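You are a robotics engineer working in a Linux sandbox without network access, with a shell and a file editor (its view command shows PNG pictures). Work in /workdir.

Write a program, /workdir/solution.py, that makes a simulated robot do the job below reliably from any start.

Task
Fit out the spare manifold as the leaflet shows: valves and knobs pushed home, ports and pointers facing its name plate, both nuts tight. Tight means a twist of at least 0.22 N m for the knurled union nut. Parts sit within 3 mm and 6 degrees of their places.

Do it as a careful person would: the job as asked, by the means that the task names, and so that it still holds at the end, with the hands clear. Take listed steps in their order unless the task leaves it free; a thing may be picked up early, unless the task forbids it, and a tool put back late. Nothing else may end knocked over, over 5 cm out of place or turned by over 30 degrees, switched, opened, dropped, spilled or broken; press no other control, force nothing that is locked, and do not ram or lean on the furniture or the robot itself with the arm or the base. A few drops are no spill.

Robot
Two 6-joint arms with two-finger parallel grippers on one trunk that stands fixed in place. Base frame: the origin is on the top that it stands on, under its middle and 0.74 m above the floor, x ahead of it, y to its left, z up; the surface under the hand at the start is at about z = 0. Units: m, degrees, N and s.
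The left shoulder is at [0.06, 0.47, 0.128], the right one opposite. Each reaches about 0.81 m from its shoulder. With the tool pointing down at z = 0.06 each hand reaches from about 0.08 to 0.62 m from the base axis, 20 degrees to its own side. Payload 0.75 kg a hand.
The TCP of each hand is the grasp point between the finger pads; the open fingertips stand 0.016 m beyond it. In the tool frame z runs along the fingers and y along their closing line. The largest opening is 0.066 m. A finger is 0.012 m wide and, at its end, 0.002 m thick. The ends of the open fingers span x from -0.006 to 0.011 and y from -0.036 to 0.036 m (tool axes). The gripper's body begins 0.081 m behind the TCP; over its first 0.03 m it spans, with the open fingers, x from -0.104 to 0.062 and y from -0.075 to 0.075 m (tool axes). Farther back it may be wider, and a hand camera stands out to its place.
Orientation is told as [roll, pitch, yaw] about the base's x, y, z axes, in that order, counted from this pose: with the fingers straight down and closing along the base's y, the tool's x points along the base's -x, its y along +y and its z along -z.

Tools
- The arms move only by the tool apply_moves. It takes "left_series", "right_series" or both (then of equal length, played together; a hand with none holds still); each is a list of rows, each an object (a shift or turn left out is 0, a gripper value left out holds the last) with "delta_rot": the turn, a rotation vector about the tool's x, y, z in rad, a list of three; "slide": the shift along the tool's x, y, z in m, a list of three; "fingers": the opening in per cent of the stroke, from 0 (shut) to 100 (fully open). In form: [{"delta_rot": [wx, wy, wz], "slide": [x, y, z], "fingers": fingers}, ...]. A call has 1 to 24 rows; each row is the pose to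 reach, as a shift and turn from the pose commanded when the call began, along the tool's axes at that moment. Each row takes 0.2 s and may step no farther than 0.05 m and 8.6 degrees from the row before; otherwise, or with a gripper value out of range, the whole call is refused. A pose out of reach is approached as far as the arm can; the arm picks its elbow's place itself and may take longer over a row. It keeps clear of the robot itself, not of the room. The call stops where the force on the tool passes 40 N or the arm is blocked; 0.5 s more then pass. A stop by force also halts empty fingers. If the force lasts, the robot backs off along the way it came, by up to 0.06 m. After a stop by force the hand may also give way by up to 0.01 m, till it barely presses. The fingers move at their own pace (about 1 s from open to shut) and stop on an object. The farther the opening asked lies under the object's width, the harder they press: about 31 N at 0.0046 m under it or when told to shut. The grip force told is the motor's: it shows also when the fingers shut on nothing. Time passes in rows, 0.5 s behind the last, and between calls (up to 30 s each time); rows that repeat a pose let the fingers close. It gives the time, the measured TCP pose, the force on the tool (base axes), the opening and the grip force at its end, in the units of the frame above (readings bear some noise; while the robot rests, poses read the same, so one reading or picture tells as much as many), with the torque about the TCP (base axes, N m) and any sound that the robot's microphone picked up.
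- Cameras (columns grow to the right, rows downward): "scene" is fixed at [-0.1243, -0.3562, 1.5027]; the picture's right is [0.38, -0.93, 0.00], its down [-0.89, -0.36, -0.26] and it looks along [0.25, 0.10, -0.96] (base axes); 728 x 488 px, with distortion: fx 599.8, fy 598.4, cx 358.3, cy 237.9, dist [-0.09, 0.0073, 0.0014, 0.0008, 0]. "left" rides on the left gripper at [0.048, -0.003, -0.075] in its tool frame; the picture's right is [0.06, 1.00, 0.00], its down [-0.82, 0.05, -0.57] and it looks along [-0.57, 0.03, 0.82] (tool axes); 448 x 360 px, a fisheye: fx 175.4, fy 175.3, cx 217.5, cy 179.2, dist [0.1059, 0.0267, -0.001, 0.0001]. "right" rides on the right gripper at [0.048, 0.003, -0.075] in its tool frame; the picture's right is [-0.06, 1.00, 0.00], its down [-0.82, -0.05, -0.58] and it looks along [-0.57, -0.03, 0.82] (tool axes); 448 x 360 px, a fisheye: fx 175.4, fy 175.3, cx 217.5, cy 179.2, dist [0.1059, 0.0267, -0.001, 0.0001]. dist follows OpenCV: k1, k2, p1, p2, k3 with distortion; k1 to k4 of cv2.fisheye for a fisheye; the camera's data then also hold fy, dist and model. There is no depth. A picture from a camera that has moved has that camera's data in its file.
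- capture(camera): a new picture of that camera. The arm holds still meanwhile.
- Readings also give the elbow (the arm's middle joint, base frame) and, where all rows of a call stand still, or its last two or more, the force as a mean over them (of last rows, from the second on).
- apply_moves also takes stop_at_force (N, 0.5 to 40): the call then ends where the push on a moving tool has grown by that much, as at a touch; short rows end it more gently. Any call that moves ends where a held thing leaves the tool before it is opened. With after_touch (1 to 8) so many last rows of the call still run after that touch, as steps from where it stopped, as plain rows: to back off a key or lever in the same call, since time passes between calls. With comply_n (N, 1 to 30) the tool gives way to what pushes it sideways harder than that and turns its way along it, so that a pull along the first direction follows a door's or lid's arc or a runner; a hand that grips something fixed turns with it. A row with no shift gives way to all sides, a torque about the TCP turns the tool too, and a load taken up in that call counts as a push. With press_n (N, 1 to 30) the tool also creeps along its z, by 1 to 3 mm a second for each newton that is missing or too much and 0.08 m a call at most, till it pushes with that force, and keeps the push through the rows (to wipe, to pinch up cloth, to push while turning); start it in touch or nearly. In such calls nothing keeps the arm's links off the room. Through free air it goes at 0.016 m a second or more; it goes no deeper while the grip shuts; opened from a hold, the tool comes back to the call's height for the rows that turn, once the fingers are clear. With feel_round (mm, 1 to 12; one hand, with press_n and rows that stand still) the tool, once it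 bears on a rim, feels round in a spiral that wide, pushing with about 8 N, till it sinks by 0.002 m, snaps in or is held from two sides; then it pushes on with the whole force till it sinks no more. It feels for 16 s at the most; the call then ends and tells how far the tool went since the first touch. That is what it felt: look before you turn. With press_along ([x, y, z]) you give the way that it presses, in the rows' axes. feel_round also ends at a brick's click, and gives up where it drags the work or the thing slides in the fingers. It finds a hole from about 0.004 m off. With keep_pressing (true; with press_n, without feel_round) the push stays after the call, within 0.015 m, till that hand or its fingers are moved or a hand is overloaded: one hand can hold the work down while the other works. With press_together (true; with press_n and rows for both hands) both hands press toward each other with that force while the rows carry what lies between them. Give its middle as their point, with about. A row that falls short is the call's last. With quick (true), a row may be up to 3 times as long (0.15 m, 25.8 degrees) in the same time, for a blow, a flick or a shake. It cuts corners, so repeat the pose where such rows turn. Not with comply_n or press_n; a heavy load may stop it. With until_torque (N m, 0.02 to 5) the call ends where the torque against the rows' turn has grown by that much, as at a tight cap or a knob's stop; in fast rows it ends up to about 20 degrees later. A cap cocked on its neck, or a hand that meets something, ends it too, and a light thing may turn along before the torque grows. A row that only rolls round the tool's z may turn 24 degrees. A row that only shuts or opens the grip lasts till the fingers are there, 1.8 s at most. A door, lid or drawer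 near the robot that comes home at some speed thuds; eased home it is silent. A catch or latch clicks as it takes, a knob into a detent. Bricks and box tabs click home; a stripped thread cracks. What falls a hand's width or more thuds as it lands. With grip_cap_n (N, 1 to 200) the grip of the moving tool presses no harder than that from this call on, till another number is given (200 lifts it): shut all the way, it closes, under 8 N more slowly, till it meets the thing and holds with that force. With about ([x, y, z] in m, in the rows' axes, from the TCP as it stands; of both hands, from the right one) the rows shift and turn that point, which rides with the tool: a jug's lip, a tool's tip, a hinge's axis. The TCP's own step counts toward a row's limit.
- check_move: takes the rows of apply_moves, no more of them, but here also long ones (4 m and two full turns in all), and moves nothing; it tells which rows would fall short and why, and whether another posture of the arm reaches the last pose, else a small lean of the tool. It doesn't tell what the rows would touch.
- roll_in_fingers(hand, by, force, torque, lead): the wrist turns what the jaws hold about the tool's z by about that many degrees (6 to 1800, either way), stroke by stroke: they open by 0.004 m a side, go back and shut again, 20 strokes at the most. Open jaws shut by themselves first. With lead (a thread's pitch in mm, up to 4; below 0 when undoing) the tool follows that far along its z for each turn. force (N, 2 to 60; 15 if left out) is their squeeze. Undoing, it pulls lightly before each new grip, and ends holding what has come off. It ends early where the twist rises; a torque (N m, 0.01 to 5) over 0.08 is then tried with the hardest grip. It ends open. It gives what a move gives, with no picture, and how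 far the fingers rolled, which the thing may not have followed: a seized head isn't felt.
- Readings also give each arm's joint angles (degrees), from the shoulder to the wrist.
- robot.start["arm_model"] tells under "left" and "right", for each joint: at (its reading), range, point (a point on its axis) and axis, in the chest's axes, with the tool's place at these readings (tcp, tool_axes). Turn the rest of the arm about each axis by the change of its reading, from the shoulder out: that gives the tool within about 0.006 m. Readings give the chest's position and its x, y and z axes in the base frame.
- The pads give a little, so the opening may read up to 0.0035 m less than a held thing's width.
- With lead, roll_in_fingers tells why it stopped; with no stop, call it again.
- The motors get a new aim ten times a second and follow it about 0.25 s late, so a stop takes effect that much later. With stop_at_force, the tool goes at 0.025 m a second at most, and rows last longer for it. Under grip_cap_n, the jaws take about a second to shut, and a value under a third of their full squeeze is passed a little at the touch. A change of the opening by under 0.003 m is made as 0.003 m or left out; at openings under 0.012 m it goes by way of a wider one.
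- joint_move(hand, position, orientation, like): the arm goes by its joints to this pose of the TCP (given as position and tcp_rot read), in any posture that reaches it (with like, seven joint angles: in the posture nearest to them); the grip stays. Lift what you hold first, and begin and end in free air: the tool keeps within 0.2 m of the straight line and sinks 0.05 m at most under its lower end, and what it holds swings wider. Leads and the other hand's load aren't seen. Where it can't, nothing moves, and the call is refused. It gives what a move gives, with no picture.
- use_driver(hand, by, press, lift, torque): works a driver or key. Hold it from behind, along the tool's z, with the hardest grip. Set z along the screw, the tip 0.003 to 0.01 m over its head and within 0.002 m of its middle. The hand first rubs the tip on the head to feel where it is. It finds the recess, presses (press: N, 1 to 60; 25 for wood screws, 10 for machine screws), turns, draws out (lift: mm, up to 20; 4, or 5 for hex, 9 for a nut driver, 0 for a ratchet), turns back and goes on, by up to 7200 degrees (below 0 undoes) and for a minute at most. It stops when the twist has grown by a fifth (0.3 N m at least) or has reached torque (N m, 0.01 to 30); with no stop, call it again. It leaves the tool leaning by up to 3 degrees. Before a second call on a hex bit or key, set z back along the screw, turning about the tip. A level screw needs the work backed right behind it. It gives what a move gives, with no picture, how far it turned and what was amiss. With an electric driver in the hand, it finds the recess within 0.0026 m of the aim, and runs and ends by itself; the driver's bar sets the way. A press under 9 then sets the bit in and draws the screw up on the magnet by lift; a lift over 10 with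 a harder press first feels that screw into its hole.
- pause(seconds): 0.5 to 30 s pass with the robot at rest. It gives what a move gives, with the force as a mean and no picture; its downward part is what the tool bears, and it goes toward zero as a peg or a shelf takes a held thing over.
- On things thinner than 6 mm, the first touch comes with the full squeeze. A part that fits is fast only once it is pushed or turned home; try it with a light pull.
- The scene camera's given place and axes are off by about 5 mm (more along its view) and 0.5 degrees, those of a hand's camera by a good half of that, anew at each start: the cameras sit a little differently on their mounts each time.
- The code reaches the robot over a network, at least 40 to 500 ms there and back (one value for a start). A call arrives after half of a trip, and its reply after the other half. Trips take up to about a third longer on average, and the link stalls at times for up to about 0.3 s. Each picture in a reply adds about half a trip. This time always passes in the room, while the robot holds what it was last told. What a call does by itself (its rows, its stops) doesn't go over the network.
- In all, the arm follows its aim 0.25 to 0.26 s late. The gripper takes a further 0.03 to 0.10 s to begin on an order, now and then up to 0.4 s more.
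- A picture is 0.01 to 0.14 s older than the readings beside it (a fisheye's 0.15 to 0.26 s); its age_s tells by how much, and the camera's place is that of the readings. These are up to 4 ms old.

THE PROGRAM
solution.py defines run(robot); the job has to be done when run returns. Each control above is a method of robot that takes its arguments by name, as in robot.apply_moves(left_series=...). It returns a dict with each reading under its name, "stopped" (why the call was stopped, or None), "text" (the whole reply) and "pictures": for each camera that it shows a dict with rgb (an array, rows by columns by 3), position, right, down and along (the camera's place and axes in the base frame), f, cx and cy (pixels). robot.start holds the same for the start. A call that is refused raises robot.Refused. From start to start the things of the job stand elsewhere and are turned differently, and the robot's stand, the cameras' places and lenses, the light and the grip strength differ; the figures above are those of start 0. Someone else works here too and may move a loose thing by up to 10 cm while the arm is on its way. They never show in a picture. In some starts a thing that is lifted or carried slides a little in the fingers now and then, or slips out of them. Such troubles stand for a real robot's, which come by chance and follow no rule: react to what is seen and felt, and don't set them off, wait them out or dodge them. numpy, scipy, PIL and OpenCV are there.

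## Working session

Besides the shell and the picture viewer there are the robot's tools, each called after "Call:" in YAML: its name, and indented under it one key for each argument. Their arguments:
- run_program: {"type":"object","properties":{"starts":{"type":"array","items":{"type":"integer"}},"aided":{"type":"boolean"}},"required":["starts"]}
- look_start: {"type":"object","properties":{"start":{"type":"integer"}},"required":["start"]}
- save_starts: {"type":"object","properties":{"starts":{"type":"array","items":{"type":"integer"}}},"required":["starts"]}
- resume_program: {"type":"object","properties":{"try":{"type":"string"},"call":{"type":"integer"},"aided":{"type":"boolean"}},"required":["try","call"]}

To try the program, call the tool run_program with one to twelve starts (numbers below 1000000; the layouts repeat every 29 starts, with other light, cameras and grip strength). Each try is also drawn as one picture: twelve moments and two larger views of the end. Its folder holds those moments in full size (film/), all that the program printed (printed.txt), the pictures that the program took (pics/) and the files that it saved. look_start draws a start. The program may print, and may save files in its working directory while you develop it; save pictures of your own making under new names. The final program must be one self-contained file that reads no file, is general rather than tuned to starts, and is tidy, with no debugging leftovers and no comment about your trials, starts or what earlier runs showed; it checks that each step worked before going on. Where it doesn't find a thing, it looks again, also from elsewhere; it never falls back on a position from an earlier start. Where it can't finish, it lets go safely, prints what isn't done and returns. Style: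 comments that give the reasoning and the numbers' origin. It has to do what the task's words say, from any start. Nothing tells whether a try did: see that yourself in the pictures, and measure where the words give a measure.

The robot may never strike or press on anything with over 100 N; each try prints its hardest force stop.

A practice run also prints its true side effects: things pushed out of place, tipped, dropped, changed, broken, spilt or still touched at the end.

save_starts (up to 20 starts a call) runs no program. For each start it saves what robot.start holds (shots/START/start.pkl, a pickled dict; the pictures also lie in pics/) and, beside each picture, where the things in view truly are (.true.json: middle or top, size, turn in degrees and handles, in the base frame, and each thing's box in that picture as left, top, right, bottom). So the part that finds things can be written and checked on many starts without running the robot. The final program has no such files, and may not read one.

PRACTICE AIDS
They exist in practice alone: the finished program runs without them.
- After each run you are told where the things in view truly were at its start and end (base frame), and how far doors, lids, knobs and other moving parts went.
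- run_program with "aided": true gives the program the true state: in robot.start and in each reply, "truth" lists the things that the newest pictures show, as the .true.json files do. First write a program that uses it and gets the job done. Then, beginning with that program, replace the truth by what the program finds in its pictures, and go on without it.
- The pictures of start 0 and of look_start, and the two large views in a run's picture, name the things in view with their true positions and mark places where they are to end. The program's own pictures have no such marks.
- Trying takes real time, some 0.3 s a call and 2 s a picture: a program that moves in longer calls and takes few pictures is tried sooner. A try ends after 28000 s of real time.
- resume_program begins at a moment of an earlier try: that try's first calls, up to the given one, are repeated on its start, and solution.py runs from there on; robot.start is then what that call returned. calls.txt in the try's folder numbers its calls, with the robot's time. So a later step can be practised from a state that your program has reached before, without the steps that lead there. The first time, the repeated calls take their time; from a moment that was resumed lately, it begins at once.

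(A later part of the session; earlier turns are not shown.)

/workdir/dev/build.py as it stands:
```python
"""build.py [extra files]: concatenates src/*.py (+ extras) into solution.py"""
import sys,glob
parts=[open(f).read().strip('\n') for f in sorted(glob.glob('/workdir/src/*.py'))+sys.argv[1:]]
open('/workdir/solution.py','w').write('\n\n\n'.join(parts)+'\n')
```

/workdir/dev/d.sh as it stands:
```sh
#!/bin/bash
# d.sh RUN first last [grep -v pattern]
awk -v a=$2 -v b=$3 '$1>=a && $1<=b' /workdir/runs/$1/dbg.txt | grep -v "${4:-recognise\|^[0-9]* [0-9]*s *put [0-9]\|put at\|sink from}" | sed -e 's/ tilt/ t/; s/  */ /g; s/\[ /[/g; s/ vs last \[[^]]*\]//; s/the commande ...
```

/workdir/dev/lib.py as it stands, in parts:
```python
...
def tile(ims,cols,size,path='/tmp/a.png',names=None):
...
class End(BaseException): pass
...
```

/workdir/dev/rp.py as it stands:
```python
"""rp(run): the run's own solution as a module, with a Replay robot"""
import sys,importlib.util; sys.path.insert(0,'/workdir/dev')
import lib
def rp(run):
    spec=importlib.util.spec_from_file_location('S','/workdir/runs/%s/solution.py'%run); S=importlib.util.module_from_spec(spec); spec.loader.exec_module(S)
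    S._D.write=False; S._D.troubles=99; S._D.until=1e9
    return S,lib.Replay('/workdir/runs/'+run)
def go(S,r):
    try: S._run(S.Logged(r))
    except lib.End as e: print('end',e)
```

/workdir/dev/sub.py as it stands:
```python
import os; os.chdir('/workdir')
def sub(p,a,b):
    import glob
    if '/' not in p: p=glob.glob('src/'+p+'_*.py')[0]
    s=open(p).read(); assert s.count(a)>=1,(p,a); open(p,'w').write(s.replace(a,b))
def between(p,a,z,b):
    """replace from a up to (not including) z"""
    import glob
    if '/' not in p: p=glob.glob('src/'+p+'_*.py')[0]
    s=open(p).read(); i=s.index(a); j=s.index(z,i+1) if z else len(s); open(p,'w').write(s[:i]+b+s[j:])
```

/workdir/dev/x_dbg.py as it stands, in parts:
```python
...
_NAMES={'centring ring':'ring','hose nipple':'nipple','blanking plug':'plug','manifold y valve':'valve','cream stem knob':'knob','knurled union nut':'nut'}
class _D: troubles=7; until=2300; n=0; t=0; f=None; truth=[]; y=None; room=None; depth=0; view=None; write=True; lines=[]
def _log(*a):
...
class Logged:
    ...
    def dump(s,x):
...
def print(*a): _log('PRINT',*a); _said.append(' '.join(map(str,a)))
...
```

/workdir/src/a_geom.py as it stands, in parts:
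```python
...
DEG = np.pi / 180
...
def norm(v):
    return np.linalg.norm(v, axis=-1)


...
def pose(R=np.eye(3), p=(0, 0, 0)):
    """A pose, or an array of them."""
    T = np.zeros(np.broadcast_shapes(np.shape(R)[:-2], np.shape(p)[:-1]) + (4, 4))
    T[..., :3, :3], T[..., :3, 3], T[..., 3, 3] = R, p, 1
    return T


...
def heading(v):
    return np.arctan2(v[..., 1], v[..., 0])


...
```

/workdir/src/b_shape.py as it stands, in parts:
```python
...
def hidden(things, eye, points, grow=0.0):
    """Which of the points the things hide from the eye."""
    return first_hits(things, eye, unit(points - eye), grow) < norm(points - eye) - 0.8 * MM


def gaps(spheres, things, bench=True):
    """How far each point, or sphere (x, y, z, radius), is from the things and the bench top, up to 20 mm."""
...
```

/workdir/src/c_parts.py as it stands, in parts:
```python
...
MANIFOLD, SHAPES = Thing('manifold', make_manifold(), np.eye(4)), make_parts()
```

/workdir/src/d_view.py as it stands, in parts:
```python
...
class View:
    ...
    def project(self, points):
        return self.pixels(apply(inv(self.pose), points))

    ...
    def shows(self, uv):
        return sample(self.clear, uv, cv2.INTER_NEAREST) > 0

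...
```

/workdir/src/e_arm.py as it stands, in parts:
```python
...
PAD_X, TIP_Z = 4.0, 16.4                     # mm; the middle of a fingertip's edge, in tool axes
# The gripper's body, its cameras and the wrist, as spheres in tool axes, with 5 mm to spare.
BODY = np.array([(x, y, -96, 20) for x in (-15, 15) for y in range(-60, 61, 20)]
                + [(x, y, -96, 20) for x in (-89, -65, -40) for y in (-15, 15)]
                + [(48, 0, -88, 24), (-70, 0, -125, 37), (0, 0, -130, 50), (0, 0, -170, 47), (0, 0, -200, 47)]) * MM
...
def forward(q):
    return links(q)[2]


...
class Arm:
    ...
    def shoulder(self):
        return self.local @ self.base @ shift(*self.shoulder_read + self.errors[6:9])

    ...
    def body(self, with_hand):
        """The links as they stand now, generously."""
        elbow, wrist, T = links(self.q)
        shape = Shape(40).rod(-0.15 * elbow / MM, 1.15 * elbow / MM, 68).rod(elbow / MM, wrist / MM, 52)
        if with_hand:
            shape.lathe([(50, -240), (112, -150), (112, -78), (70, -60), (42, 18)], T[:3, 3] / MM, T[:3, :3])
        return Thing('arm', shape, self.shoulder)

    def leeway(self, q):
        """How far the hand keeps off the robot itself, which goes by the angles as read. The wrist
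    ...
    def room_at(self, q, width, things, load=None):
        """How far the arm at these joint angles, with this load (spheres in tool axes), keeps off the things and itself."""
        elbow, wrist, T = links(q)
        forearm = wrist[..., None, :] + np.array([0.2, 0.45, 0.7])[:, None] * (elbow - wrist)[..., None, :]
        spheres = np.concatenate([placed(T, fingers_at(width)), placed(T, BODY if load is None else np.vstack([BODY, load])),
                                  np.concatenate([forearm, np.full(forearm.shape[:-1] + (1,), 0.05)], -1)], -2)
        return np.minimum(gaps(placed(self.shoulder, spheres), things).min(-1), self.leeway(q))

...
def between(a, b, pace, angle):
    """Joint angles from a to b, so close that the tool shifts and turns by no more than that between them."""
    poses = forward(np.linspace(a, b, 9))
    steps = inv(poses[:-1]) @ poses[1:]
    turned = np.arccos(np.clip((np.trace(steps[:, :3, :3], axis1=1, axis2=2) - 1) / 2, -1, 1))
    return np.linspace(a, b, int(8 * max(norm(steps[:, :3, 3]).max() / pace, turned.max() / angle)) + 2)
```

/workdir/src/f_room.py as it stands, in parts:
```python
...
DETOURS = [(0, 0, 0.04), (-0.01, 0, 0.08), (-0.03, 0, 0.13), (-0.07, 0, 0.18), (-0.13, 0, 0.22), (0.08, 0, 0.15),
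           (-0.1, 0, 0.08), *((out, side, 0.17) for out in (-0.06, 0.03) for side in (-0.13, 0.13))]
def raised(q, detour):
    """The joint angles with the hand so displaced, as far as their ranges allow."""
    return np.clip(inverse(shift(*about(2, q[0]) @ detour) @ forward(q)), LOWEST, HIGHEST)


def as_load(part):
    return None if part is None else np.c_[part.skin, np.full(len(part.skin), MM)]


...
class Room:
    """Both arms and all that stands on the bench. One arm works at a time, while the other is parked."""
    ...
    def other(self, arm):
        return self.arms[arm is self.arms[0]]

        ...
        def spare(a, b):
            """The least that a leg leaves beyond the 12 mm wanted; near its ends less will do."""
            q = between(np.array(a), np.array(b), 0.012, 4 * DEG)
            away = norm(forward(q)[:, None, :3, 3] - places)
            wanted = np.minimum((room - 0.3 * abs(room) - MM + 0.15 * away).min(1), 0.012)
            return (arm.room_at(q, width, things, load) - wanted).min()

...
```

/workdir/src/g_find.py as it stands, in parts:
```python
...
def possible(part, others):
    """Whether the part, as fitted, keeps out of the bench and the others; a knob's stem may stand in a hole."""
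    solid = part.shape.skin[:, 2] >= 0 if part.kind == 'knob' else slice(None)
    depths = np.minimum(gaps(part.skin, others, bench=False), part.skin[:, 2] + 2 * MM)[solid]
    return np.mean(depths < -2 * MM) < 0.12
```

```bash
cd /workdir/dev; export OMP_NUM_THREADS=1; cat > summ.py <<'EOF'
import sys,re
for f in sys.argv[1:]:
    rows=sorted((l for g in (f+'0',f+'1') for l in open(g) if 'moves' in l),key=lambda l:int(l.split()[0]))
    print(f,' '.join('%s:%s%s%s'%(l.split()[0],l.split()[2],'L' if 'LEFT' in l else '','!'*l.count('!!')) for l in rows))
    c=[float(x) for l in rows for x in re.findall(r'(?:c|>)(\d+\.\d)',l)]; print('   mean cost %.2f, >4: %d of %d'%(sum(c)/len(c),sum(x>4 for x in c),len(c)))
EOF
python summ.py /tmp/old; python - <<'EOF'
from sub import *
sub('e','''# The gripper's body, its cameras and the wrist, as spheres in tool axes, with 5 mm to spare.
BODY = np.array([(x, y, -96, 20) for x in (-15, 15) for y in range(-60, 61, 20)]
''','''# The gripper's rail (its face is 73 mm behind the TCP), its motor, camera and wrist, as spheres in tool axes, with 4 mm to spare.
BODY = np.array([(x, y, -89, 20) for x in (-12, 12) for y in range(-63, 64, 21)]
''')
sub('g','''    """Whether the part, as fitted, keeps out of the bench and the others; a knob's stem may stand in a hole."""
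''','''    """Whether the part, as fitted, keeps out of the bench and the others; a knob's stem may stand in a hole."""
    if gaps(part.middle, [other for other in others if other.kind in SHAPES], bench=False) < 0:
        return False
''')
EOF
(python t6.py all $(seq 0 2 28) > /tmp/new0 2>&1 & python t6.py all $(seq 1 2 27) > /tmp/new1 2>&1; wait) > /dev/null 2>&1 &
sleep 1
```

```text
/tmp/old 0:17 1:18 2:15 3:17 4:15 5:16 6:18 7:15 8:15 9:16 10:15 11:16 12:16 13:15 14:15 15:18 16:16 17:16 18:15 19:14 20:20!!!!! 21:15 22:15 23:16 24:15 25:15 26:16 27:15 28:15
   mean cost 0.71, >4: 4 of 910
```

```bash
grep -h "^20 " /tmp/old0 | fold -w 220; sleep 560; cat /tmp/new0 /tmp/new1 | wc -l
```

```text
20 moves 20 t 777 calls 388 cpu 127   riL(-49,366|h0 l0 c0.1)>0.5 riR(-207,308|h0 l15 c0.6)>0.8 niL(266,272|h25 l15 c0.1)>0.0 plR(-84,67|h25 l0 c0.0)>0.0 nuR(-165,231|h15 l0 c0.0)>0.0 nuR(-194,92|h15 l15 c0.2)>0.0 vaR(63
,-154|h14 l60 c0.3)>0.6 vaR(154,-27|h14 l75 c0.3)>0.8 vaR(-240,-51|h14 l60 c0.7)>0.5 vaR(-67,-23|h14 l120 c0.6) !!valve 4: the right arm finds no way !!valve 4: the right arm finds no way !!valve 4: the right arm finds n
o way !!valve 4: the right arm finds no way !!valve 4: the right arm finds no way>0.2 STAGE(-195,-100,4.1) vaR(-195,-100|h7 l45 c1.3)>0.3 knL(103,444|h7 l90 c0.7)>0.9 knR(72,147|h7 l75 c1.3)>0.7 knR(153,108|h7 l75 c1.3)>
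0.7 knR(162,184|h7 l90 c1.1)>0.9
23
```

```bash
sleep 200; cd /workdir/dev; python summ.py /tmp/old /tmp/new; grep -h "!!" /tmp/new0 /tmp/new1 | fold -w 220
```

```text
/tmp/old 0:17 1:18 2:15 3:17 4:15 5:16 6:18 7:15 8:15 9:16 10:15 11:16 12:16 13:15 14:15 15:18 16:16 17:16 18:15 19:14 20:20!!!!! 21:15 22:15 23:16 24:15 25:15 26:16 27:15 28:15
   mean cost 0.71, >4: 4 of 910
/tmp/new 0:17 1:17 2:15 3:17 4:15 5:16 6:18 7:15 8:15 9:16 10:15 11:16 12:16 13:15 14:15 15:18 16:16 17:16 18:16 19:14 20:20!!!!! 21:15 22:15 23:16 24:15 25:16 26:16 27:15 28:15
   mean cost 0.71, >4: 4 of 912
20 moves 20 t 777 calls 388 cpu 103   riL(-49,366|h0 l0 c0.1)>0.5 riR(-207,308|h0 l15 c0.7)>0.8 niL(266,272|h25 l15 c0.1)>0.0 plR(-84,67|h25 l0 c0.0)>0.0 nuR(-165,231|h15 l0 c0.0)>0.0 nuR(-194,92|h15 l15 c0.2)>0.0 vaR(63
,-154|h14 l60 c0.3)>0.6 vaR(154,-27|h14 l75 c0.3)>0.8 vaR(-240,-51|h14 l60 c0.7)>0.5 vaR(-67,-23|h14 l120 c0.6) !!valve 4: the right arm finds no way !!valve 4: the right arm finds no way !!valve 4: the right arm finds n
o way !!valve 4: the right arm finds no way !!valve 4: the right arm finds no way>0.2 STAGE(-195,-100,4.1) vaR(-195,-100|h7 l45 c1.3)>0.3 knL(103,444|h7 l90 c0.7)>0.9 knR(72,147|h7 l75 c1.3)>0.7 knR(153,108|h7 l75 c1.3)>
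0.7 knR(162,184|h7 l90 c1.1)>0.9
```

```bash
cd /workdir/dev; export OMP_NUM_THREADS=1; cat > t38.py <<'EOF'
import lib,t6
from lib import *
R=Room.route
def route(room,arm,goal,width):
    try: return R(room,arm,goal,width)
    except Trouble:
        things=room.things()+[room.other(arm).body(with_hand=True)]; load=as_load(arm.load)
        pickle.dump(dict(q=arm.q,goal=goal,width=width,load=(arm.load.kind,arm.load.pose),parts=[(p.kind,p.pose) for p in room.parts]),open('/tmp/route.pkl','wb'))
        for name,q in (('start',arm.q),('goal',goal)):
            T=arm.shoulder@forward(q); print(name,q/DEG,T[:3,3]*1e3,'z',T[:3,2],'room %.1f'%(arm.room_at(q,width,things,load)*1e3))
            for d in DETOURS:
                qq=between(q,raised(q,d),.012,4*DEG); r=arm.room_at(qq,width,things,load); T=arm.shoulder@forward(qq[-1])
                print('   ',d,'min %.1f at %d/%d end %.1f'%(r.min()*1e3,r.argmin(),len(r),r[-1]*1e3),T[:3,3]*1e3,'leeway %.1f'%(arm.leeway(qq).min()*1e3))
        raise SystemExit
Room.route=route
t6.dry(20)
EOF
python t38.py
```

```text
start [ 85.15  -7.57 137.09 -42.37  53.91 105.65] [-91.39 -44.42  75.94] z [ 0.55  0.03 -0.84] room 6.1
    (0, 0, 0.04) min -11.6 at 4/5 end -11.6 [-91.39 -44.42 115.94] leeway 20.0
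    (-0.01, 0, 0.08) min -13.7 at 3/8 end 1.1 [-92.14 -54.39 155.94] leeway 20.0
    (-0.03, 0, 0.13) min -13.7 at 3/13 end 20.0 [-93.64 -74.33 205.94] leeway 20.0
    (-0.07, 0, 0.18) min -13.1 at 5/18 end 20.0 [ -96.65 -114.22  255.94] leeway 20.0
    (-0.13, 0, 0.22) min -12.1 at 3/24 end 20.0 [-101.16 -174.05  295.94] leeway 20.0
    (0.08, 0, 0.15) min -12.5 at 6/17 end 20.0 [-85.37  35.36 225.94] leeway 20.0
    (-0.1, 0, 0.08) min -10.2 at 5/13 end 20.0 [ -98.91 -144.13  155.94] leeway 20.0
    (-0.06, -0.13, 0.17) min -15.7 at 4/22 end 20.0 [  33.73 -114.02  245.94] leeway 20.0
    (-0.06, 0.13, 0.17) min -2.7 at 3/21 end 20.0 [-225.53  -94.47  245.94] leeway 20.0
    (0.03, -0.13, 0.17) min -14.5 at 7/21 end 20.0 [ 40.5  -24.27 245.94] leeway 20.0
    (0.03, 0.13, 0.17) min -4.4 at 4/21 end 20.0 [-218.76   -4.73  245.94] leeway 20.0
goal [  12.63   25.31   97.6    32.47   66.55 -115.66] [ 163.52 -110.59   38.27] z [-0.2   0.46 -0.87] room 13.0
    (0, 0, 0.04) min 13.0 at 0/5 end 20.0 [ 163.52 -110.59   78.27] leeway 20.0
    (-0.01, 0, 0.08) min 13.0 at 0/8 end 20.0 [ 153.78 -112.87  118.27] leeway 20.0
    (-0.03, 0, 0.13) min 13.0 at 0/13 end 20.0 [ 134.31 -117.42  168.27] leeway 20.0
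    (-0.07, 0, 0.18) min 13.0 at 0/18 end 20.0 [  95.36 -126.54  218.27] leeway 20.0
    (-0.13, 0, 0.22) min 13.0 at 0/24 end 20.0 [  36.94 -140.21  258.27] leeway 20.0
    (0.08, 0, 0.15) min 13.0 at 0/18 end 20.0 [241.41 -92.36 188.27] leeway 20.0
    (-0.1, 0, 0.08) min 7.9 at 12/13 end 7.9 [  66.15 -133.37  118.27] leeway 20.0
    (-0.06, -0.13, 0.17) min 13.0 at 0/20 end 20.0 [ 134.72 -250.84  208.27] leeway 20.0
    (-0.06, 0.13, 0.17) min 13.0 at 0/20 end 20.0 [ 75.47   2.32 208.27] leeway 20.0
    (0.03, -0.13, 0.17) min 13.0 at 0/20 end 20.0 [ 222.35 -230.33  208.27] leeway 20.0
    (0.03, 0.13, 0.17) min 13.0 at 0/20 end 20.0 [163.1   22.83 208.27] leeway 20.0
```

```bash
cd /workdir/dev; export OMP_NUM_THREADS=1; python - <<'EOF'
from sub import *
between('f','# Where a hand may go first','def raised','''# Where a hand may go first, and come from last, on its way: outward from the shoulder, to its left, and up.
# The low ones bring a load out from under the side ports of the fitted valves.
DETOURS = [(0, 0, 0.04), (-0.01, 0, 0.08), (-0.03, 0, 0.13), (-0.07, 0, 0.18), (-0.13, 0, 0.22), (0.08, 0, 0.15), (-0.1, 0, 0.08),
           *((out, side * way, up) for out, side, up in ((-0.06, 0.13, 0.17), (0.03, 0.13, 0.17), (0, 0.08, 0.03), (-0.06, 0.06, 0.02))
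             for way in (-1, 1))]


''')
EOF
python t6.py all 20 | cut -c1-700; cd ..; python dev/build.py dev/x_dbg.py; sed -i 's/troubles=7; until=2300/troubles=14; until=2800/' solution.py
```

```text
20 moves 15 t 780 calls 392 cpu 51   riL(-49,366|h0 l0 c0.1)>0.5 riR(-207,308|h0 l15 c0.7)>0.8 niL(266,272|h25 l15 c0.1)>0.0 plR(-84,67|h25 l0 c0.0)>0.0 nuR(-165,231|h15 l0 c0.0)>0.0 nuR(-194,92|h15 l15 c0.2)>0.0 vaR(63,-154|h14 l60 c0.3)>0.6 vaR(154,-27|h14 l75 c0.3)>0.8 vaR(-240,-51|h14 l60 c0.7)>0.5 vaR(-67,-23|h14 l120 c0.6)>0.2 STAGE(136,-94,4.1) vaR(136,-94|h7 l45 c1.2)>0.3 knL(103,444|h7 l90 c0.7)>0.9 knR(72,147|h7 l75 c1.3)>0.7 knR(153,108|h7 l75 c1.3)>0.7 knR(162,184|h7 l90 c1.1)>0.9
```

Call:
run_program:
  starts: [47,49,50,81,55,57,91]
  aided: true

```text
start 47: the program ran to its end; ended at 1456 s after 942 calls; force stops 0; side effects: none; picture: runs/026_start47/film.png
truly, at the start (base frame, m): centring ring middle [0.387, 0.035, 0.006], turned 176.0 degrees; hose nipple middle [0.348, 0.344, 0.023], turned 79.0 degrees; centring ring middle [0.09, 0.307, 0.006], turned -94.0 degrees; blanking plug middle [0.465, -0.014, 0.02], turned 29.0 degrees; manifold y valve middle [0.152, -0.325, 0.018], turned -137.0 degrees; cream stem knob middle [0.447, 0.07, 0.012], turned -96.0 degrees; manifold y valve middle [0.458, -0.443, 0.015], turned -113.0 degrees; cream stem knob middle [0.154, 0.017, 0.012], turned -18.0 degrees; manifold y valve middle [0.378, -0.05, 0.015], turned 144.0 degrees; cream stem knob middle [0.383, 0.094, 0.013], turned -87.0 degrees; manifold y valve middle [0.388, -0.175, 0.015], turned 15.0 degrees; cream stem knob middle [0.545, 0.167, 0.013], turned 3.0 degrees; knurled union nut middle [0.593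, 0.27, 0.013], turned 120.0 degrees; knurled union nut middle [0.164, 0.126, 0.013], turned 164.0 degrees; leaflet middle [0.603, -0.134, 0.133], turned -90.0 degrees; valve board middle [0.284, -0.328, 0.011], turned -88.0 degrees
truly, at the end (base frame, m): blanking plug middle [0.28, -0.183, 0.114], turned 27.0 degrees; manifold y valve middle [0.261, -0.116, 0.105], turned -90.0 degrees; manifold y valve middle [0.261, -0.052, 0.105], turned -91.0 degrees; manifold y valve middle [0.261, 0.012, 0.105], turned -90.0 degrees; cream stem knob middle [0.274, -0.052, 0.143], turned -90.0 degrees; cream stem knob middle [0.545, 0.167, 0.013], turned 3.0 degrees; knurled union nut middle [0.28, -0.182, 0.092], turned 135.0 degrees; black thumb nut middle [0.285, 0.506, 0.124], turned -90.0 degrees; red clamp bar middle [0.285, 0.55, 0.109], turned -90.0 degrees; black thumb nut middle [0.285, 0.594, 0.124], turned -90.0 degrees; clear trap hood middle [0.285, 0.55, 0.068], turned -90.0 degrees; brown cartridge middle [0.285, 0.55, 0.061], turned -90.0 degrees; new cartridge middle [0.275, 0.4, 0.028], turned -90.0 degrees; valve board middle [0.284, -0.328, 0.011], turned -88.0 degrees; fittings board middle [0.335, 0.27, 0.015], turned -90.0 degrees; leaflet middle [0.622, 0.548, 0.133], turned -90.0 degrees
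0 troubles; Not done: knob 4; t 1456 cpu 115 s, 321 MB

start 49: the program ran to its end; ended at 1377 s after 801 calls; force stops 0; side effects: none; picture: runs/026_start49/film.png
truly, at the start (base frame, m): centring ring middle [0.073, 0.139, 0.006], turned 19.0 degrees; hose nipple middle [0.545, 0.102, 0.02], turned 89.0 degrees; centring ring middle [0.23, 0.197, 0.006], turned 134.0 degrees; blanking plug middle [0.196, -0.103, 0.02], turned -39.0 degrees; manifold y valve middle [0.213, -0.193, 0.018], turned 160.0 degrees; cream stem knob middle [0.433, -0.062, 0.012], turned 27.0 degrees; manifold y valve middle [0.04, -0.221, 0.015], turned 136.0 degrees; cream stem knob middle [0.383, 0.274, 0.012], turned 7.0 degrees; manifold y valve middle [0.343, -0.324, 0.017], turned 62.0 degrees; cream stem knob middle [0.352, -0.023, 0.012], turned 66.0 degrees; manifold y valve middle [0.434, -0.196, 0.015], turned -15.0 degrees; cream stem knob middle [0.442, 0.014, 0.013], turned 62.0 degrees; knurled union nut middle [0.086, -0.078, 0.013], turned 75.0 degrees; knurled union nut middle [0.115, 0.061, 0.013], turned -64.0 degrees; fittings board middle [0.335, 0.12, 0.015], turned -90.0 degrees; new cartridge middle [0.275, 0.25, 0.028], turned -90.0 degrees
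truly, at the end (base frame, m): hose nipple middle [0.28, -0.009, 0.114], turned 43.0 degrees; blanking plug middle [0.28, -0.332, 0.114], turned 170.0 degrees; manifold y valve middle [0.261, -0.266, 0.105], turned -90.0 degrees; cream stem knob middle [0.274, -0.138, 0.143], turned -90.0 degrees; manifold y valve middle [0.261, -0.202, 0.105], turned -90.0 degrees; cream stem knob middle [0.274, -0.074, 0.143], turned -90.0 degrees; manifold y valve middle [0.261, -0.073, 0.105], turned -92.0 degrees; cream stem knob middle [0.274, -0.202, 0.143], turned -89.0 degrees; manifold y valve middle [0.261, -0.138, 0.105], turned -91.0 degrees; cream stem knob middle [0.274, -0.266, 0.143], turned -91.0 degrees; knurled union nut middle [0.28, -0.332, 0.092], turned 165.0 degrees; knurled union nut middle [0.28, -0.008, 0.092], turned -63.0 degrees; black thumb nut middle [0.285, 0.444, 0.124], turned -90.0 degrees; red clamp bar middle [0.285, 0.4, 0.109], turned -90.0 degrees; black thumb nut middle [0.285, 0.356, 0.124], turned -90.0 degrees; clear trap hood middle [0.285, 0.4, 0.068], turned -90.0 degrees
0 troubles; The manifold is fitted out.; t 1377 cpu 80 s, 312 MB

start 50: the program ran to its end; ended at 1604 s after 889 calls; force stops 0; side effects: none; picture: runs/026_start50/film.png
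truly, at the start (base frame, m): centring ring middle [0.165, 0.363, 0.006], turned 3.0 degrees; hose nipple middle [0.049, 0.144, 0.02], turned 42.0 degrees; centring ring middle [0.557, 0.245, 0.006], turned 128.0 degrees; blanking plug middle [0.357, 0.178, 0.02], turned 74.0 degrees; manifold y valve middle [0.41, -0.356, 0.021], turned -105.0 degrees; cream stem knob middle [0.412, 0.173, 0.012], turned 177.0 degrees; manifold y valve middle [0.201, -0.078, 0.016], turned -174.0 degrees; cream stem knob middle [0.368, -0.015, 0.012], turned -126.0 degrees; manifold y valve middle [0.163, -0.288, 0.015], turned 85.0 degrees; cream stem knob middle [0.446, 0.06, 0.012], turned -92.0 degrees; manifold y valve middle [0.378, -0.136, 0.015], turned -152.0 degrees; cream stem knob middle [0.135, 0.186, 0.012], turned -1.0 degrees; knurled union nut middle [0.363, 0.103, 0.013], turned -91.0 degrees; knurled union nut middle [0.147, 0.045, 0.013], turned -88.0 degrees; black thumb nut middle [0.285, 0.506, 0.124], turned -90.0 degrees; new cartridge middle [0.275, 0.4, 0.028], turned -90.0 degrees
truly, at the end (base frame, m): hose nipple middle [0.279, 0.142, 0.114], turned 26.0 degrees; blanking plug middle [0.28, -0.182, 0.114], turned 162.0 degrees; manifold y valve middle [0.261, -0.052, 0.105], turned -91.0 degrees; cream stem knob middle [0.274, 0.012, 0.143], turned -89.0 degrees; manifold y valve middle [0.261, 0.012, 0.105], turned -90.0 degrees; cream stem knob middle [0.274, -0.116, 0.143], turned -90.0 degrees; manifold y valve middle [0.261, -0.116, 0.105], turned -90.0 degrees; cream stem knob middle [0.274, -0.052, 0.143], turned -90.0 degrees; manifold y valve middle [0.261, 0.076, 0.105], turned -90.0 degrees; cream stem knob middle [0.274, 0.076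, 0.143], turned -89.0 degrees; knurled union nut middle [0.28, 0.142, 0.092], turned -150.0 degrees; knurled union nut middle [0.28, -0.182, 0.092], turned -70.0 degrees; black thumb nut middle [0.285, 0.506, 0.124], turned -90.0 degrees; red clamp bar middle [0.285, 0.55, 0.109], turned -90.0 degrees; black thumb nut middle [0.285, 0.594, 0.124], turned -90.0 degrees; clear trap hood middle [0.285, 0.55, 0.068], turned -90.0 degrees
2 troubles; The manifold is fitted out.; t 1603 cpu 76 s, 297 MB

start 81: the program ran to its end; ended at 1736 s after 852 calls; force stops 0; side effects: none; picture: runs/026_start81/film.png
truly, at the start (base frame, m): centring ring middle [0.091, 0.165, 0.006], turned -157.0 degrees; hose nipple middle [0.609, 0.183, 0.02], turned -131.0 degrees; centring ring middle [0.123, 0.068, 0.006], turned 53.0 degrees; blanking plug middle [0.478, 0.083, 0.02], turned -28.0 degrees; manifold y valve middle [0.412, -0.253, 0.015], turned -92.0 degrees; cream stem knob middle [0.202, 0.153, 0.02], turned -146.0 degrees; manifold y valve middle [0.255, -0.492, 0.02], turned -13.0 degrees; cream stem knob middle [0.505, 0.226, 0.012], turned -156.0 degrees; manifold y valve middle [0.425, -0.13, 0.015], turned -27.0 degrees; cream stem knob middle [0.415, -0.022, 0.012], turned -177.0 degrees; manifold y valve middle [0.31, -0.354, 0.02], turned 148.0 degrees; cream stem knob middle [0.367, 0.093, 0.012], turned -36.0 degrees; knurled union nut middle [0.147, 0.347, 0.013], turned -174.0 degrees; knurled union nut middle [0.416, 0.051, 0.013], turned 9.0 degrees; fittings board middle [0.333, 0.226, 0.015], turned -90.0 degrees; new cartridge middle [0.275, 0.35, 0.028], turned -90.0 degrees
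truly, at the end (base frame, m): hose nipple middle [0.279, 0.092, 0.114], turned 168.0 degrees; blanking plug middle [0.279, -0.233, 0.114], turned -137.0 degrees; manifold y valve middle [0.261, -0.102, 0.105], turned -90.0 degrees; cream stem knob middle [0.274, -0.102, 0.143], turned -91.0 degrees; manifold y valve middle [0.261, -0.166, 0.105], turned -91.0 degrees; cream stem knob middle [0.274, 0.025, 0.143], turned -85.0 degrees; manifold y valve middle [0.261, 0.026, 0.105], turned -91.0 degrees; cream stem knob middle [0.273, -0.039, 0.143], turned -90.0 degrees; manifold y valve middle [0.261, -0.038, 0.105], turned -91.0 degrees; cream stem knob middle [0.274, -0.166, 0.143], turned -91.0 degrees; knurled union nut middle [0.28, 0.092, 0.092], turned -143.0 degrees; knurled union nut middle [0.28, -0.232, 0.092], turned -20.0 degrees; black thumb nut middle [0.285, 0.456, 0.124], turned -90.0 degrees; black thumb nut middle [0.285, 0.544, 0.124], turned -90.0 degrees; red clamp bar middle [0.285, 0.5, 0.109], turned -90.0 degrees; clear trap hood middle [0.285, 0.5, 0.068], turned -90.0 degrees
0 troubles; The manifold is fitted out.; t 1736 cpu 79 s, 301 MB

start 55: the program ran to its end; ended at 1410 s after 875 calls; force stops 0; side effects: none; picture: runs/026_start55/film.png
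truly, at the start (base frame, m): centring ring middle [0.297, 0.305, 0.012], turned 149.0 degrees; hose nipple middle [0.52, 0.283, 0.02], turned 88.0 degrees; centring ring middle [0.389, 0.373, 0.006], turned 46.0 degrees; blanking plug middle [0.189, 0.148, 0.02], turned -168.0 degrees; manifold y valve middle [0.568, -0.326, 0.017], turned 1.0 degrees; cream stem knob middle [0.17, 0.097, 0.012], turned 128.0 degrees; manifold y valve middle [0.415, -0.182, 0.015], turned 168.0 degrees; cream stem knob middle [0.411, 0.073, 0.012], turned 111.0 degrees; manifold y valve middle [0.425, -0.047, 0.015], turned -163.0 degrees; cream stem knob middle [0.269, 0.244, 0.018], turned -108.0 degrees; manifold y valve middle [0.509, -0.409, 0.021], turned -148.0 degrees; cream stem knob middle [0.35, 0.063, 0.012], turned -25.0 degrees; knurled union nut middle [0.427, 0.162, 0.013], turned 126.0 degrees; knurled union nut middle [0.331, -0.072, 0.017], turned 162.0 degrees; fittings board middle [0.335, 0.27, 0.015], turned -90.0 degrees; black thumb nut middle [0.285, 0.506, 0.124], turned -90.0 degrees
truly, at the end (base frame, m): hose nipple middle [0.28, 0.142, 0.114], turned 130.0 degrees; blanking plug middle [0.281, -0.182, 0.114], turned 160.0 degrees; manifold y valve middle [0.261, -0.052, 0.105], turned -90.0 degrees; cream stem knob middle [0.274, -0.116, 0.143], turned -90.0 degrees; manifold y valve middle [0.261, 0.013, 0.105], turned -93.0 degrees; cream stem knob middle [0.274, 0.012, 0.143], turned -89.0 degrees; manifold y valve middle [0.261, -0.116, 0.105], turned -89.0 degrees; cream stem knob middle [0.274, 0.075, 0.143], turned -90.0 degrees; manifold y valve middle [0.261, 0.076, 0.105], turned -90.0 degrees; cream stem knob middle [0.274, -0.052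, 0.143], turned -90.0 degrees; knurled union nut middle [0.28, 0.142, 0.092], turned -173.0 degrees; knurled union nut middle [0.28, -0.182, 0.092], turned -91.0 degrees; black thumb nut middle [0.285, 0.506, 0.124], turned -90.0 degrees; red clamp bar middle [0.285, 0.55, 0.109], turned -90.0 degrees; black thumb nut middle [0.285, 0.594, 0.124], turned -90.0 degrees; clear trap hood middle [0.285, 0.55, 0.068], turned -90.0 degrees
2 troubles; The manifold is fitted out.; t 1410 cpu 103 s, 309 MB

start 57: the program ran to its end; ended at 1554 s after 862 calls; force stops 0; side effects: none; picture: runs/026_start57/film.png
truly, at the start (base frame, m): centring ring middle [0.237, 0.108, 0.012], turned -122.0 degrees; hose nipple middle [0.103, 0.276, 0.02], turned 151.0 degrees; centring ring middle [0.408, -0.038, 0.006], turned -5.0 degrees; blanking plug middle [0.383, 0.383, 0.02], turned 168.0 degrees; manifold y valve middle [0.163, -0.045, 0.015], turned -49.0 degrees; cream stem knob middle [0.464, 0.03, 0.012], turned 7.0 degrees; manifold y valve middle [0.419, -0.373, 0.021], turned 111.0 degrees; cream stem knob middle [0.411, 0.178, 0.02], turned -45.0 degrees; manifold y valve middle [0.496, -0.427, 0.018], turned -25.0 degrees; cream stem knob middle [0.312, 0.197, 0.015], turned -117.0 degrees; manifold y valve middle [0.126, -0.218, 0.015], turned 176.0 degrees; cream stem knob middle [0.362, 0.028, 0.013], turned 96.0 degrees; knurled union nut middle [0.44, 0.116, 0.013], turned -125.0 degrees; knurled union nut middle [0.293, 0.292, 0.019], turned 171.0 degrees; fittings board middle [0.335, 0.27, 0.015], turned -90.0 degrees; new cartridge middle [0.275, 0.4, 0.028], turned -90.0 degrees
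truly, at the end (base frame, m): hose nipple middle [0.28, 0.142, 0.114], turned -84.0 degrees; blanking plug middle [0.28, -0.181, 0.114], turned -13.0 degrees; manifold y valve middle [0.261, 0.076, 0.105], turned -90.0 degrees; cream stem knob middle [0.274, 0.012, 0.143], turned -90.0 degrees; manifold y valve middle [0.261, -0.052, 0.105], turned -89.0 degrees; cream stem knob middle [0.274, -0.116, 0.143], turned -90.0 degrees; manifold y valve middle [0.261, 0.012, 0.105], turned -90.0 degrees; cream stem knob middle [0.274, 0.076, 0.143], turned -90.0 degrees; manifold y valve middle [0.261, -0.116, 0.105], turned -89.0 degrees; cream stem knob middle [0.273, -0.051, 0.143], turned -91.0 degrees; knurled union nut middle [0.28, -0.182, 0.092], turned 101.0 degrees; knurled union nut middle [0.28, 0.142, 0.092], turned 112.0 degrees; black thumb nut middle [0.285, 0.506, 0.124], turned -90.0 degrees; red clamp bar middle [0.285, 0.55, 0.109], turned -90.0 degrees; black thumb nut middle [0.285, 0.594, 0.124], turned -90.0 degrees; clear trap hood middle [0.285, 0.55, 0.068], turned -90.0 degrees
2 troubles; The manifold is fitted out.; t 1554 cpu 77 s, 302 MB

start 91: the program ran to its end; ended at 1486 s after 837 calls; force stops 0; side effects: none; picture: runs/026_start91/film.png
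truly, at the start (base frame, m): centring ring middle [0.383, 0.153, 0.006], turned -52.0 degrees; hose nipple middle [0.579, 0.262, 0.02], turned 98.0 degrees; centring ring middle [0.298, 0.269, 0.012], turned 50.0 degrees; blanking plug middle [0.06, 0.203, 0.02], turned -105.0 degrees; manifold y valve middle [0.208, -0.353, 0.018], turned 169.0 degrees; cream stem knob middle [0.362, 0.398, 0.012], turned 30.0 degrees; manifold y valve middle [0.346, -0.275, 0.021], turned -102.0 degrees; cream stem knob middle [0.366, -0.024, 0.012], turned -94.0 degrees; manifold y valve middle [0.295, -0.463, 0.015], turned 154.0 degrees; cream stem knob middle [0.443, 0.051, 0.012], turned -41.0 degrees; manifold y valve middle [0.205, -0.105, 0.016], turned 174.0 degrees; cream stem knob middle [0.177, 0.146, 0.012], turned -53.0 degrees; knurled union nut middle [0.23, 0.001, 0.017], turned -28.0 degrees; knurled union nut middle [0.449, 0.154, 0.013], turned 41.0 degrees; fittings board middle [0.335, 0.27, 0.015], turned -90.0 degrees; leaflet middle [0.605, -0.051, 0.133], turned -89.0 degrees
truly, at the end (base frame, m): hose nipple middle [0.28, 0.142, 0.114], turned 70.0 degrees; blanking plug middle [0.28, -0.181, 0.114], turned 149.0 degrees; manifold y valve middle [0.261, -0.052, 0.105], turned -90.0 degrees; cream stem knob middle [0.274, 0.076, 0.143], turned -89.0 degrees; manifold y valve middle [0.261, -0.116, 0.105], turned -89.0 degrees; cream stem knob middle [0.274, -0.116, 0.143], turned -93.0 degrees; manifold y valve middle [0.261, 0.012, 0.105], turned -90.0 degrees; cream stem knob middle [0.274, -0.052, 0.143], turned -89.0 degrees; manifold y valve middle [0.261, 0.077, 0.105], turned -91.0 degrees; cream stem knob middle [0.274, 0.012, 0.143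], turned -90.0 degrees; knurled union nut middle [0.28, -0.182, 0.092], turned 180.0 degrees; knurled union nut middle [0.28, 0.142, 0.092], turned 150.0 degrees; black thumb nut middle [0.285, 0.506, 0.124], turned -90.0 degrees; red clamp bar middle [0.285, 0.55, 0.109], turned -90.0 degrees; black thumb nut middle [0.285, 0.594, 0.124], turned -90.0 degrees; clear trap hood middle [0.285, 0.55, 0.068], turned -90.0 degrees
2 troubles; The manifold is fitted out.; t 1486 cpu 72 s, 308 MB
```

```bash
cd /workdir; for r in runs/026_*; do echo $r; grep -E "PRINT|STOPPED|LOSE|put aside|search again" $r/dbg.txt | grep -v "sank and\|torque grew" | cut -c1-150; done; W=150 dev/d.sh 026_start47 0 200 "anchor\|sink from\|put [0-9]" | grep -v "take\|held\|closed\|sunk\|last look" | head -50; grep "knob 1" runs/026_start81/dbg.txt | cut -c1-170
```

```text
runs/026_start47
71 136s == search again
111 185s == search again
145 236s == search again
942 1456s PRINT Not done: knob 4
runs/026_start49
801 1377s PRINT The manifold is fitted out.
runs/026_start50
239 456s   LOSE nut[-134.4   65.5   12.8] tilt177 hd-180 s1.13(e0.62) err[-1.4  0.5 -0.2] tt0 ty-88
246 469s PRINT right union nut: a nut was not where it had been seen
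620 1158s PRINT knob 1: the knob 1 did not go home
889 1603s PRINT The manifold is fitted out.
runs/026_start55
92 158s PRINT right centring ring: the ring sits in the fingers so that it cannot be set down there
92 158s == put aside
398 712s PRINT valve 2: the fingers met something
875 1410s PRINT The manifold is fitted out.
runs/026_start57
455 878s PRINT valve 2: the valve 2 does not sit right
754 1370s PRINT knob 3: the knob 3 did not go home
862 1554s PRINT The manifold is fitted out.
runs/026_start81
852 1736s PRINT The manifold is fitted out.
runs/026_start91
112 211s   LOSE nipple[299.1 281.4  19.6] tilt1 hd0 s1.17(e0.55) err[-71.9  40.4  -0.4] tt0 ty99
119 224s PRINT hose nipple: a nipple was not where it had been seen
461 883s PRINT valve 2: the fingers met something
837 1486s PRINT The manifold is fitted out.
71 search done; missing ['knob', 'nipple'] cpu 34
71 valve[108. -155.2 14. ] t90 hd14 s1.41(e0.79) err[0. -0.2 -1. ] tt90 ty15
71 valve[179.2 -423.4 13.4] t90 hd-113 s1.44(e0.81) err[1.2 -0.4 -1.6] tt90 ty-113
71 valve[-129. -305.7 15.7] t94 hd-78 s1.27(e0.72) err[-1. -0.7 -2.3] tt95 ty-137
71 valve[98.9 -30.9 13.6] t90 hd144 s1.23(e0.70) err[0.9 -0.9 -1.4] tt90 ty144
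71 nut[-116.8 146.3 12.5] t1 hd-0 s1.65(e0.82) err[-0.8 0.3 -0.5] tt0 ty164
71 nut[313.7 290.9 12.1] t1 hd0 s1.71(e0.85) err[0.7 0.9 -0.9] tt0 ty120
71 knob[102.6 114.1 12. ] t89 hd-88 s1.24(e0.52) err[-0.4 0.1 -1. ] tt90 ty-87
71 knob[-125.9 37. 10.3] t91 hd-19 s1.45(e0.56) err[0.1 -0. -1.7] tt90 ty-18
71 knob[167.6 90. 10.7] t91 hd-96 s1.36(e0.55) err[0.6 -0. -1.3] tt90 ty-96
71 plug[186.3 5.1 18.7] t0 hd-0 s1.37(e0.75) err[1.3 -0.9 -1.3] tt0 ty29
71 ring[-189.6 327.5 6.1] t1 hd-0 s1.20(e0.74) err[0.4 0.5 0.1] tt0 ty-94
71 ring[107. 54.5 5.5] t1 hd-0 s1.08(e0.71) err[0. -0.5 -0.5] tt0 ty176
71 == search again
111 recognise knob[270. 192. 20.] t90 hd-63 s0.00(e0.00) err[5. 5. 7.] tt90 ty3
111 recognise knob[260. 199.9 20.1] t90 hd58 s0.08(e0.15) err[-5. 12.9 7.1] tt90 ty3
111 recognise knob[275.1 201.2 9.5] t88 hd-21 s0.11(e0.20) err[10.1 14.2 -3.5] tt90 ty3
111 recognise knob[-3.6 480.9 23.5] t93 hd53 s0.02(e0.15) err[-106.6 366.9 10.5] tt90 ty-87
111 recognise knob[264.9 196.1 18.9] t179 hd4 s0.16(e0.22) err[-0.1 9.1 5.9] tt90 ty3
111 recognise knob[139.8 96.9 21.6] t159 hd-85 s0.09(e0.11) err[-27.2 6.9 9.6] tt90 ty-96
111 recognise knob[164.7 -10.8 2.1] t13 hd7 s0.06(e0.19) err[-2.3 -100.8 -9.9] tt90 ty-96
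111 recognise knob[175.3 -25.7 18.2] t89 hd11 s0.02(e0.16) err[8.3 -115.7 6.2] tt90 ty-96
111 recognise knob[181.5 -11.3 27.2] t91 hd-104 s0.06(e0.19) err[14.5 -101.3 15.2] tt90 ty-96
111 recognise knob[162.3 -6.6 15.4] t84 hd41 s0.02(e0.14) err[-4.7 -96.6 3.4] tt90 ty-96
111 recognise nipple[68.3 363.7 24.5] t20 hd-6 s1.04(e0.52) err[0.3 -0.3 1.5] tt19 ty79
111 search done; missing ['knob'] cpu 46
111 valve[108. -155.2 14. ] t90 hd14 s1.41(e0.79) err[0. -0.2 -1. ] tt90 ty15
111 valve[179.2 -423.4 13.4] t90 hd-113 s1.44(e0.81) err[1.2 -0.4 -1.6] tt90 ty-113
111 valve[-129. -305.7 15.7] t94 hd-78 s1.27(e0.72) err[-1. -0.7 -2.3] tt95 ty-137
111 valve[98.9 -30.9 13.6] t90 hd144 s1.23(e0.70) err[0.9 -0.9 -1.4] tt90 ty144
111 nut[-116.8 146.3 12.5] t1 hd-0 s1.65(e0.82) err[-0.8 0.3 -0.5] tt0 ty164
111 nut[313.7 290.9 12.1] t1 hd0 s1.71(e0.85) err[0.7 0.9 -0.9] tt0 ty120
111 knob[102.6 114.1 12. ] t89 hd-88 s1.24(e0.52) err[-0.4 0.1 -1. ] tt90 ty-87
111 knob[-125.9 37. 10.3] t91 hd-19 s1.45(e0.56) err[0.1 -0. -1.7] tt90 ty-18
111 knob[167.6 90. 10.7] t91 hd-96 s1.36(e0.55) err[0.6 -0. -1.3] tt90 ty-96
111 plug[186.3 5.1 18.7] t0 hd-0 s1.37(e0.75) err[1.3 -0.9 -1.3] tt0 ty29
111 ring[-189.6 327.5 6.1] t1 hd-0 s1.20(e0.74) err[0.4 0.5 0.1] tt0 ty-94
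111 ring[107. 54.5 5.5] t1 hd-0 s1.08(e0.71) err[0. -0.5 -0.5] tt0 ty176
111 nipple[68.3 363.7 24.5] t20 hd-6 s1.04(e0.52) err[0.3 -0.3 1.5] tt19 ty79
111 == search again
145 recognise knob[251.2 194.4 12.3] t91 hd132 s0.11(e0.23) err[-13.8 7.4 -0.7] tt90 ty3
145 recognise knob[257.5 211. 14.6] t91 hd153 s0.02(e0.06) err[-7.5 24. 1.6] tt90 ty3
145 recognise knob[262. 190. 12.] t90 hd-30 s0.00(e0.00) err[-3. 3. -1.] tt90 ty3
145 recognise knob[5. 488.4 20. ] t90 hd115 s0.07(e0.20) err[-98. 374.4 7. ] tt90 ty-87
145 recognise knob[240.1 185.6 14.7] t90 hd177 s0.01(e0.15) err[-24.9 -1.4 1.7] tt90 ty3
145 recognise knob[240. 174. 15.5] t0 hd-90 s0.00(e0.00) err[-25. -13. 2.5] tt90 ty3
145 recognise knob[103.4 103.4 17.3] t78 hd-136 s0.03(e0.13) err[0.4 -10.6 4.3] tt90 ty-87
145 recognise knob[248. 184. 12.] t90 hd-0 s0.00(e0.00) err[-17. -3. -1.] tt90 ty3
145 recognise knob[166.4 83.1 12.5] t89 hd-95 s0.21(e0.31) err[-0.6 -6.9 0.5] tt90 ty-96
145 recognise knob[91.8 77.5 22.2] t92 hd-55 s0.04(e0.12) err[-11.2 -36.5 9.2] tt90 ty-87
535 1117s == bring knob 1
563 1188s  examine knob 1 z144.8 xy [ 0.2 -1.4] knob[  1.4  89.2 143.2] tilt1 hd-77 s1.92(e0.72) axerr[-0.6  0.2  0.2] tt1 dh0 2
563 1188s == fasten knob 1 turned 103.3 False
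574 1210s  examine knob 1 z145.5 xy [-1.4  1. ] knob[ -6.9  97.  143.9] tilt1 hd180 s2.05(e0.74) axerr[ 0.1 -0.  -0.1] tt1 dh-0 2
574 1210s == fasten knob 1 turned -0.4 False
589 1238s  examine knob 1 z144.4 xy [-0.1  0.2] knob[ -5.6  96.2 142.9] tilt2 hd180 s1.78(e0.69) axerr[ 0.4 -0.8 -0.1] tt0 dh-0 2
589 1238s == fasten knob 1 turned -0.5 True
796 1638s examine knob 1 z144.3 xy [-0.9  0.7] knob[ -6.4  96.8 142.7] tilt1 hd179 s1.72(e0.64) axerr[-0.4 -0.3 -0.3] tt0 dh-1 2
842 1718s examine knob 1 z143.9 xy [-0.8  0.7] knob[ -6.3  96.3 142.3] tilt1 hd-176 s1.83(e0.72) axerr[-0.3  1.3 -0.7] tt0 dh-1 2
```

```bash
cd /workdir; W=150 dev/d.sh 026_start81 780 860 "anchor\|sink from\|put [0-9]" | grep -v "take\|held\|closed\|sunk\|last look" | cut -c1-150; cd dev; export OMP_NUM_THREADS=1; python - <<'EOF'
from rp import *
import numpy as np, pickle
S,r=rp('026_start47'); H=S.search; keep=[]
def search(room,views,*a):
    keep.append(views)
    if len(keep)==2:
        P=np.array([.265,.187,.013]); ims=[]
        for v in keep[0]+keep[1]:
            if (P-v.eye)@v.pose[:3,2]>0 and v.shows(v.project(P)) and (np.linalg.norm(P-v.eye)<.4 or not v.fisheye):
                u=v.project(P); h=40; M=np.array([[3,0,120-3*u[0]],[0,3,120-3*u[1]]]); im=lib.cv2.warpAffine((255*(v.rgb[...,::-1]/255.)**.7).astype(np.uint8),M,(240,240),flags=lib.cv2.INTER_CUBIC)
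                hid=S.hidden(room.things(),v.eye,P[None])[0]; ims.append((im,'%d hid%d'%(np.linalg.norm(P-v.eye)*1e3,hid)))
        print([(t.kind,(t.pose[:3,3]*1e3).round(),round(S.heading(t.pose[:3,1])/S.DEG-90),round(getattr(t,'share',0),2)) for t in room.fixed])
        lib.tile([i for i,_ in ims[:12]],6,(240,240),names=[n for _,n in ims[:12]]); raise lib.End('ok')
    return H(room,views,*a)
S.search=search; go(S,r)
EOF
```

```text
780 examine valve 1 z66.6 xy [-0.1 0.1] valve[-19. 98. 105.5] t0 hd175 s1.23(e0.73) axerr[0. 0.2 0.5] tt0 dh1 2
784 examine valve 2 z66.7 xy [0.3 0.1] valve[-19.3 31.5 105.3] t2 hd180 s1.41(e0.72) axerr[-0.3 -0.2 0.3] tt1 dh1 2
788 examine valve 3 z66.2 xy [-0.1 -0.4] valve[-18.8 -32.5 105.3] t0 hd-180 s1.33(e0.68) axerr[0.2 -0.5 0.3] tt0 dh0 2
792 examine valve 4 z66.4 xy [-0.6 -0.1] valve[-19.3 -95.7 105.4] t0 hd178 s1.46(e0.77) axerr[-0.3 0.1 0.4] tt0 dh-1 2
796 examine knob 1 z144.3 xy [-0.9 0.7] knob[-6.4 96.8 142.7] t1 hd179 s1.72(e0.64) axerr[-0.4 -0.3 -0.3] tt0 dh-1 2
799 examine knob 2 z145.2 xy [-1.6 -1.1] knob[-7.1 30.9 143.5] t2 hd179 s1.90(e0.69) axerr[-0.1 -0.2 0.5] tt1 dh-1 2
804 examine knob 3 z144.7 xy [0.2 -0.1] knob[-5.2 -32. 143. ] t2 hd179 s2.18(e0.78) axerr[0.8 -0. -0. ] tt0 dh0 2
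807 examine knob 4 z144.9 xy [0.2 -0. ] knob[-5.3 -95.8 143.4] t1 hd178 s2.09(e0.76) axerr[0.7 0.1 0.4] tt0 dh-1 2
807 == fasten valve 1 turned -5.3 True
811 above left q [-63.3 29.9 51.9 -0.1 98. 121.7]
821 examine valve 1 z66.2 xy [0. 0.] valve[-19. 96.5 105.1] t0 hd178 s1.35(e0.78) axerr[-0. 0.3 0.1] tt0 dh-1 2
821 == fasten valve 1 turned -1.6 True
824 examine valve 1 z65.9 xy [0. -0.2] valve[-19. 96.2 104.8] t0 hd178 s1.37(e0.72) axerr[-0. -0. -0.2] tt0 dh-1 2
828 examine valve 2 z65.9 xy [-0.4 -0. ] valve[-19.7 31.7 104.7] t1 hd179 s1.51(e0.80) axerr[-0.7 -0.3 -0.3] tt1 dh-0 2
834 examine valve 3 z66.4 xy [-0.3 -0. ] valve[-19.2 -32. 105.4] t0 hd179 s1.36(e0.71) axerr[-0.2 -0.2 0.4] tt0 dh-1 2
838 examine valve 4 z67.2 xy [-0.2 0.1] valve[-19.1 -95.6 106.1] t0 hd179 s1.51(e0.78) axerr[-0.1 0.3 1.1] tt0 dh-0 2
842 examine knob 1 z143.9 xy [-0.8 0.7] knob[-6.3 96.3 142.3] t1 hd-176 s1.83(e0.72) axerr[-0.3 1.3 -0.7] tt0 dh-1 2
845 examine knob 2 z145.3 xy [-1.2 -1. ] knob[-6.7 31. 143.6] t2 hd-180 s2.17(e0.76) axerr[0.3 0.1 0.6] tt1 dh0 2
848 examine knob 3 z145.0 xy [0.1 0.5] knob[-5.3 -31.3 143.4] t1 hd178 s2.03(e0.71) axerr[0.7 0.6 0.4] tt0 dh-1 2
851 examine knob 4 z145.1 xy [-0.1 0. ] knob[-5.5 -95.8 143.5] t0 hd178 s2.22(e0.78) axerr[0.5 0.1 0.5] tt0 dh-1 2
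852 PRINT The manifold is fitted out.
[('manifold', array([0., 0., 0.]), 0, 0), ('mast', array([-287.,   26.,   -0.]), 0, 0), ('arm', array([-227.,  496.,    0.]), 0, 0), ('arm', array([-227., -444.,    0.]), 0, 0), ('board', array([ 54., 290.,  -0.]), 0, np.float64(0.76)), ('board', array([   4., -309.,   -1.]), 2, np.float64(0.69)), ('cartridge', array([ -6., 421.,  -1.]), 1, np.float64(0.81)), ('trap', array([  4., 572.,  -0.]), 0, np.float64(0.69)), ('leaflet', array([228., -14.,   4.]), 0, np.float64(0.51)), ('leaflet', array([243., 578.,   5.]), 0, np.float64(0.53))]
end ok
```

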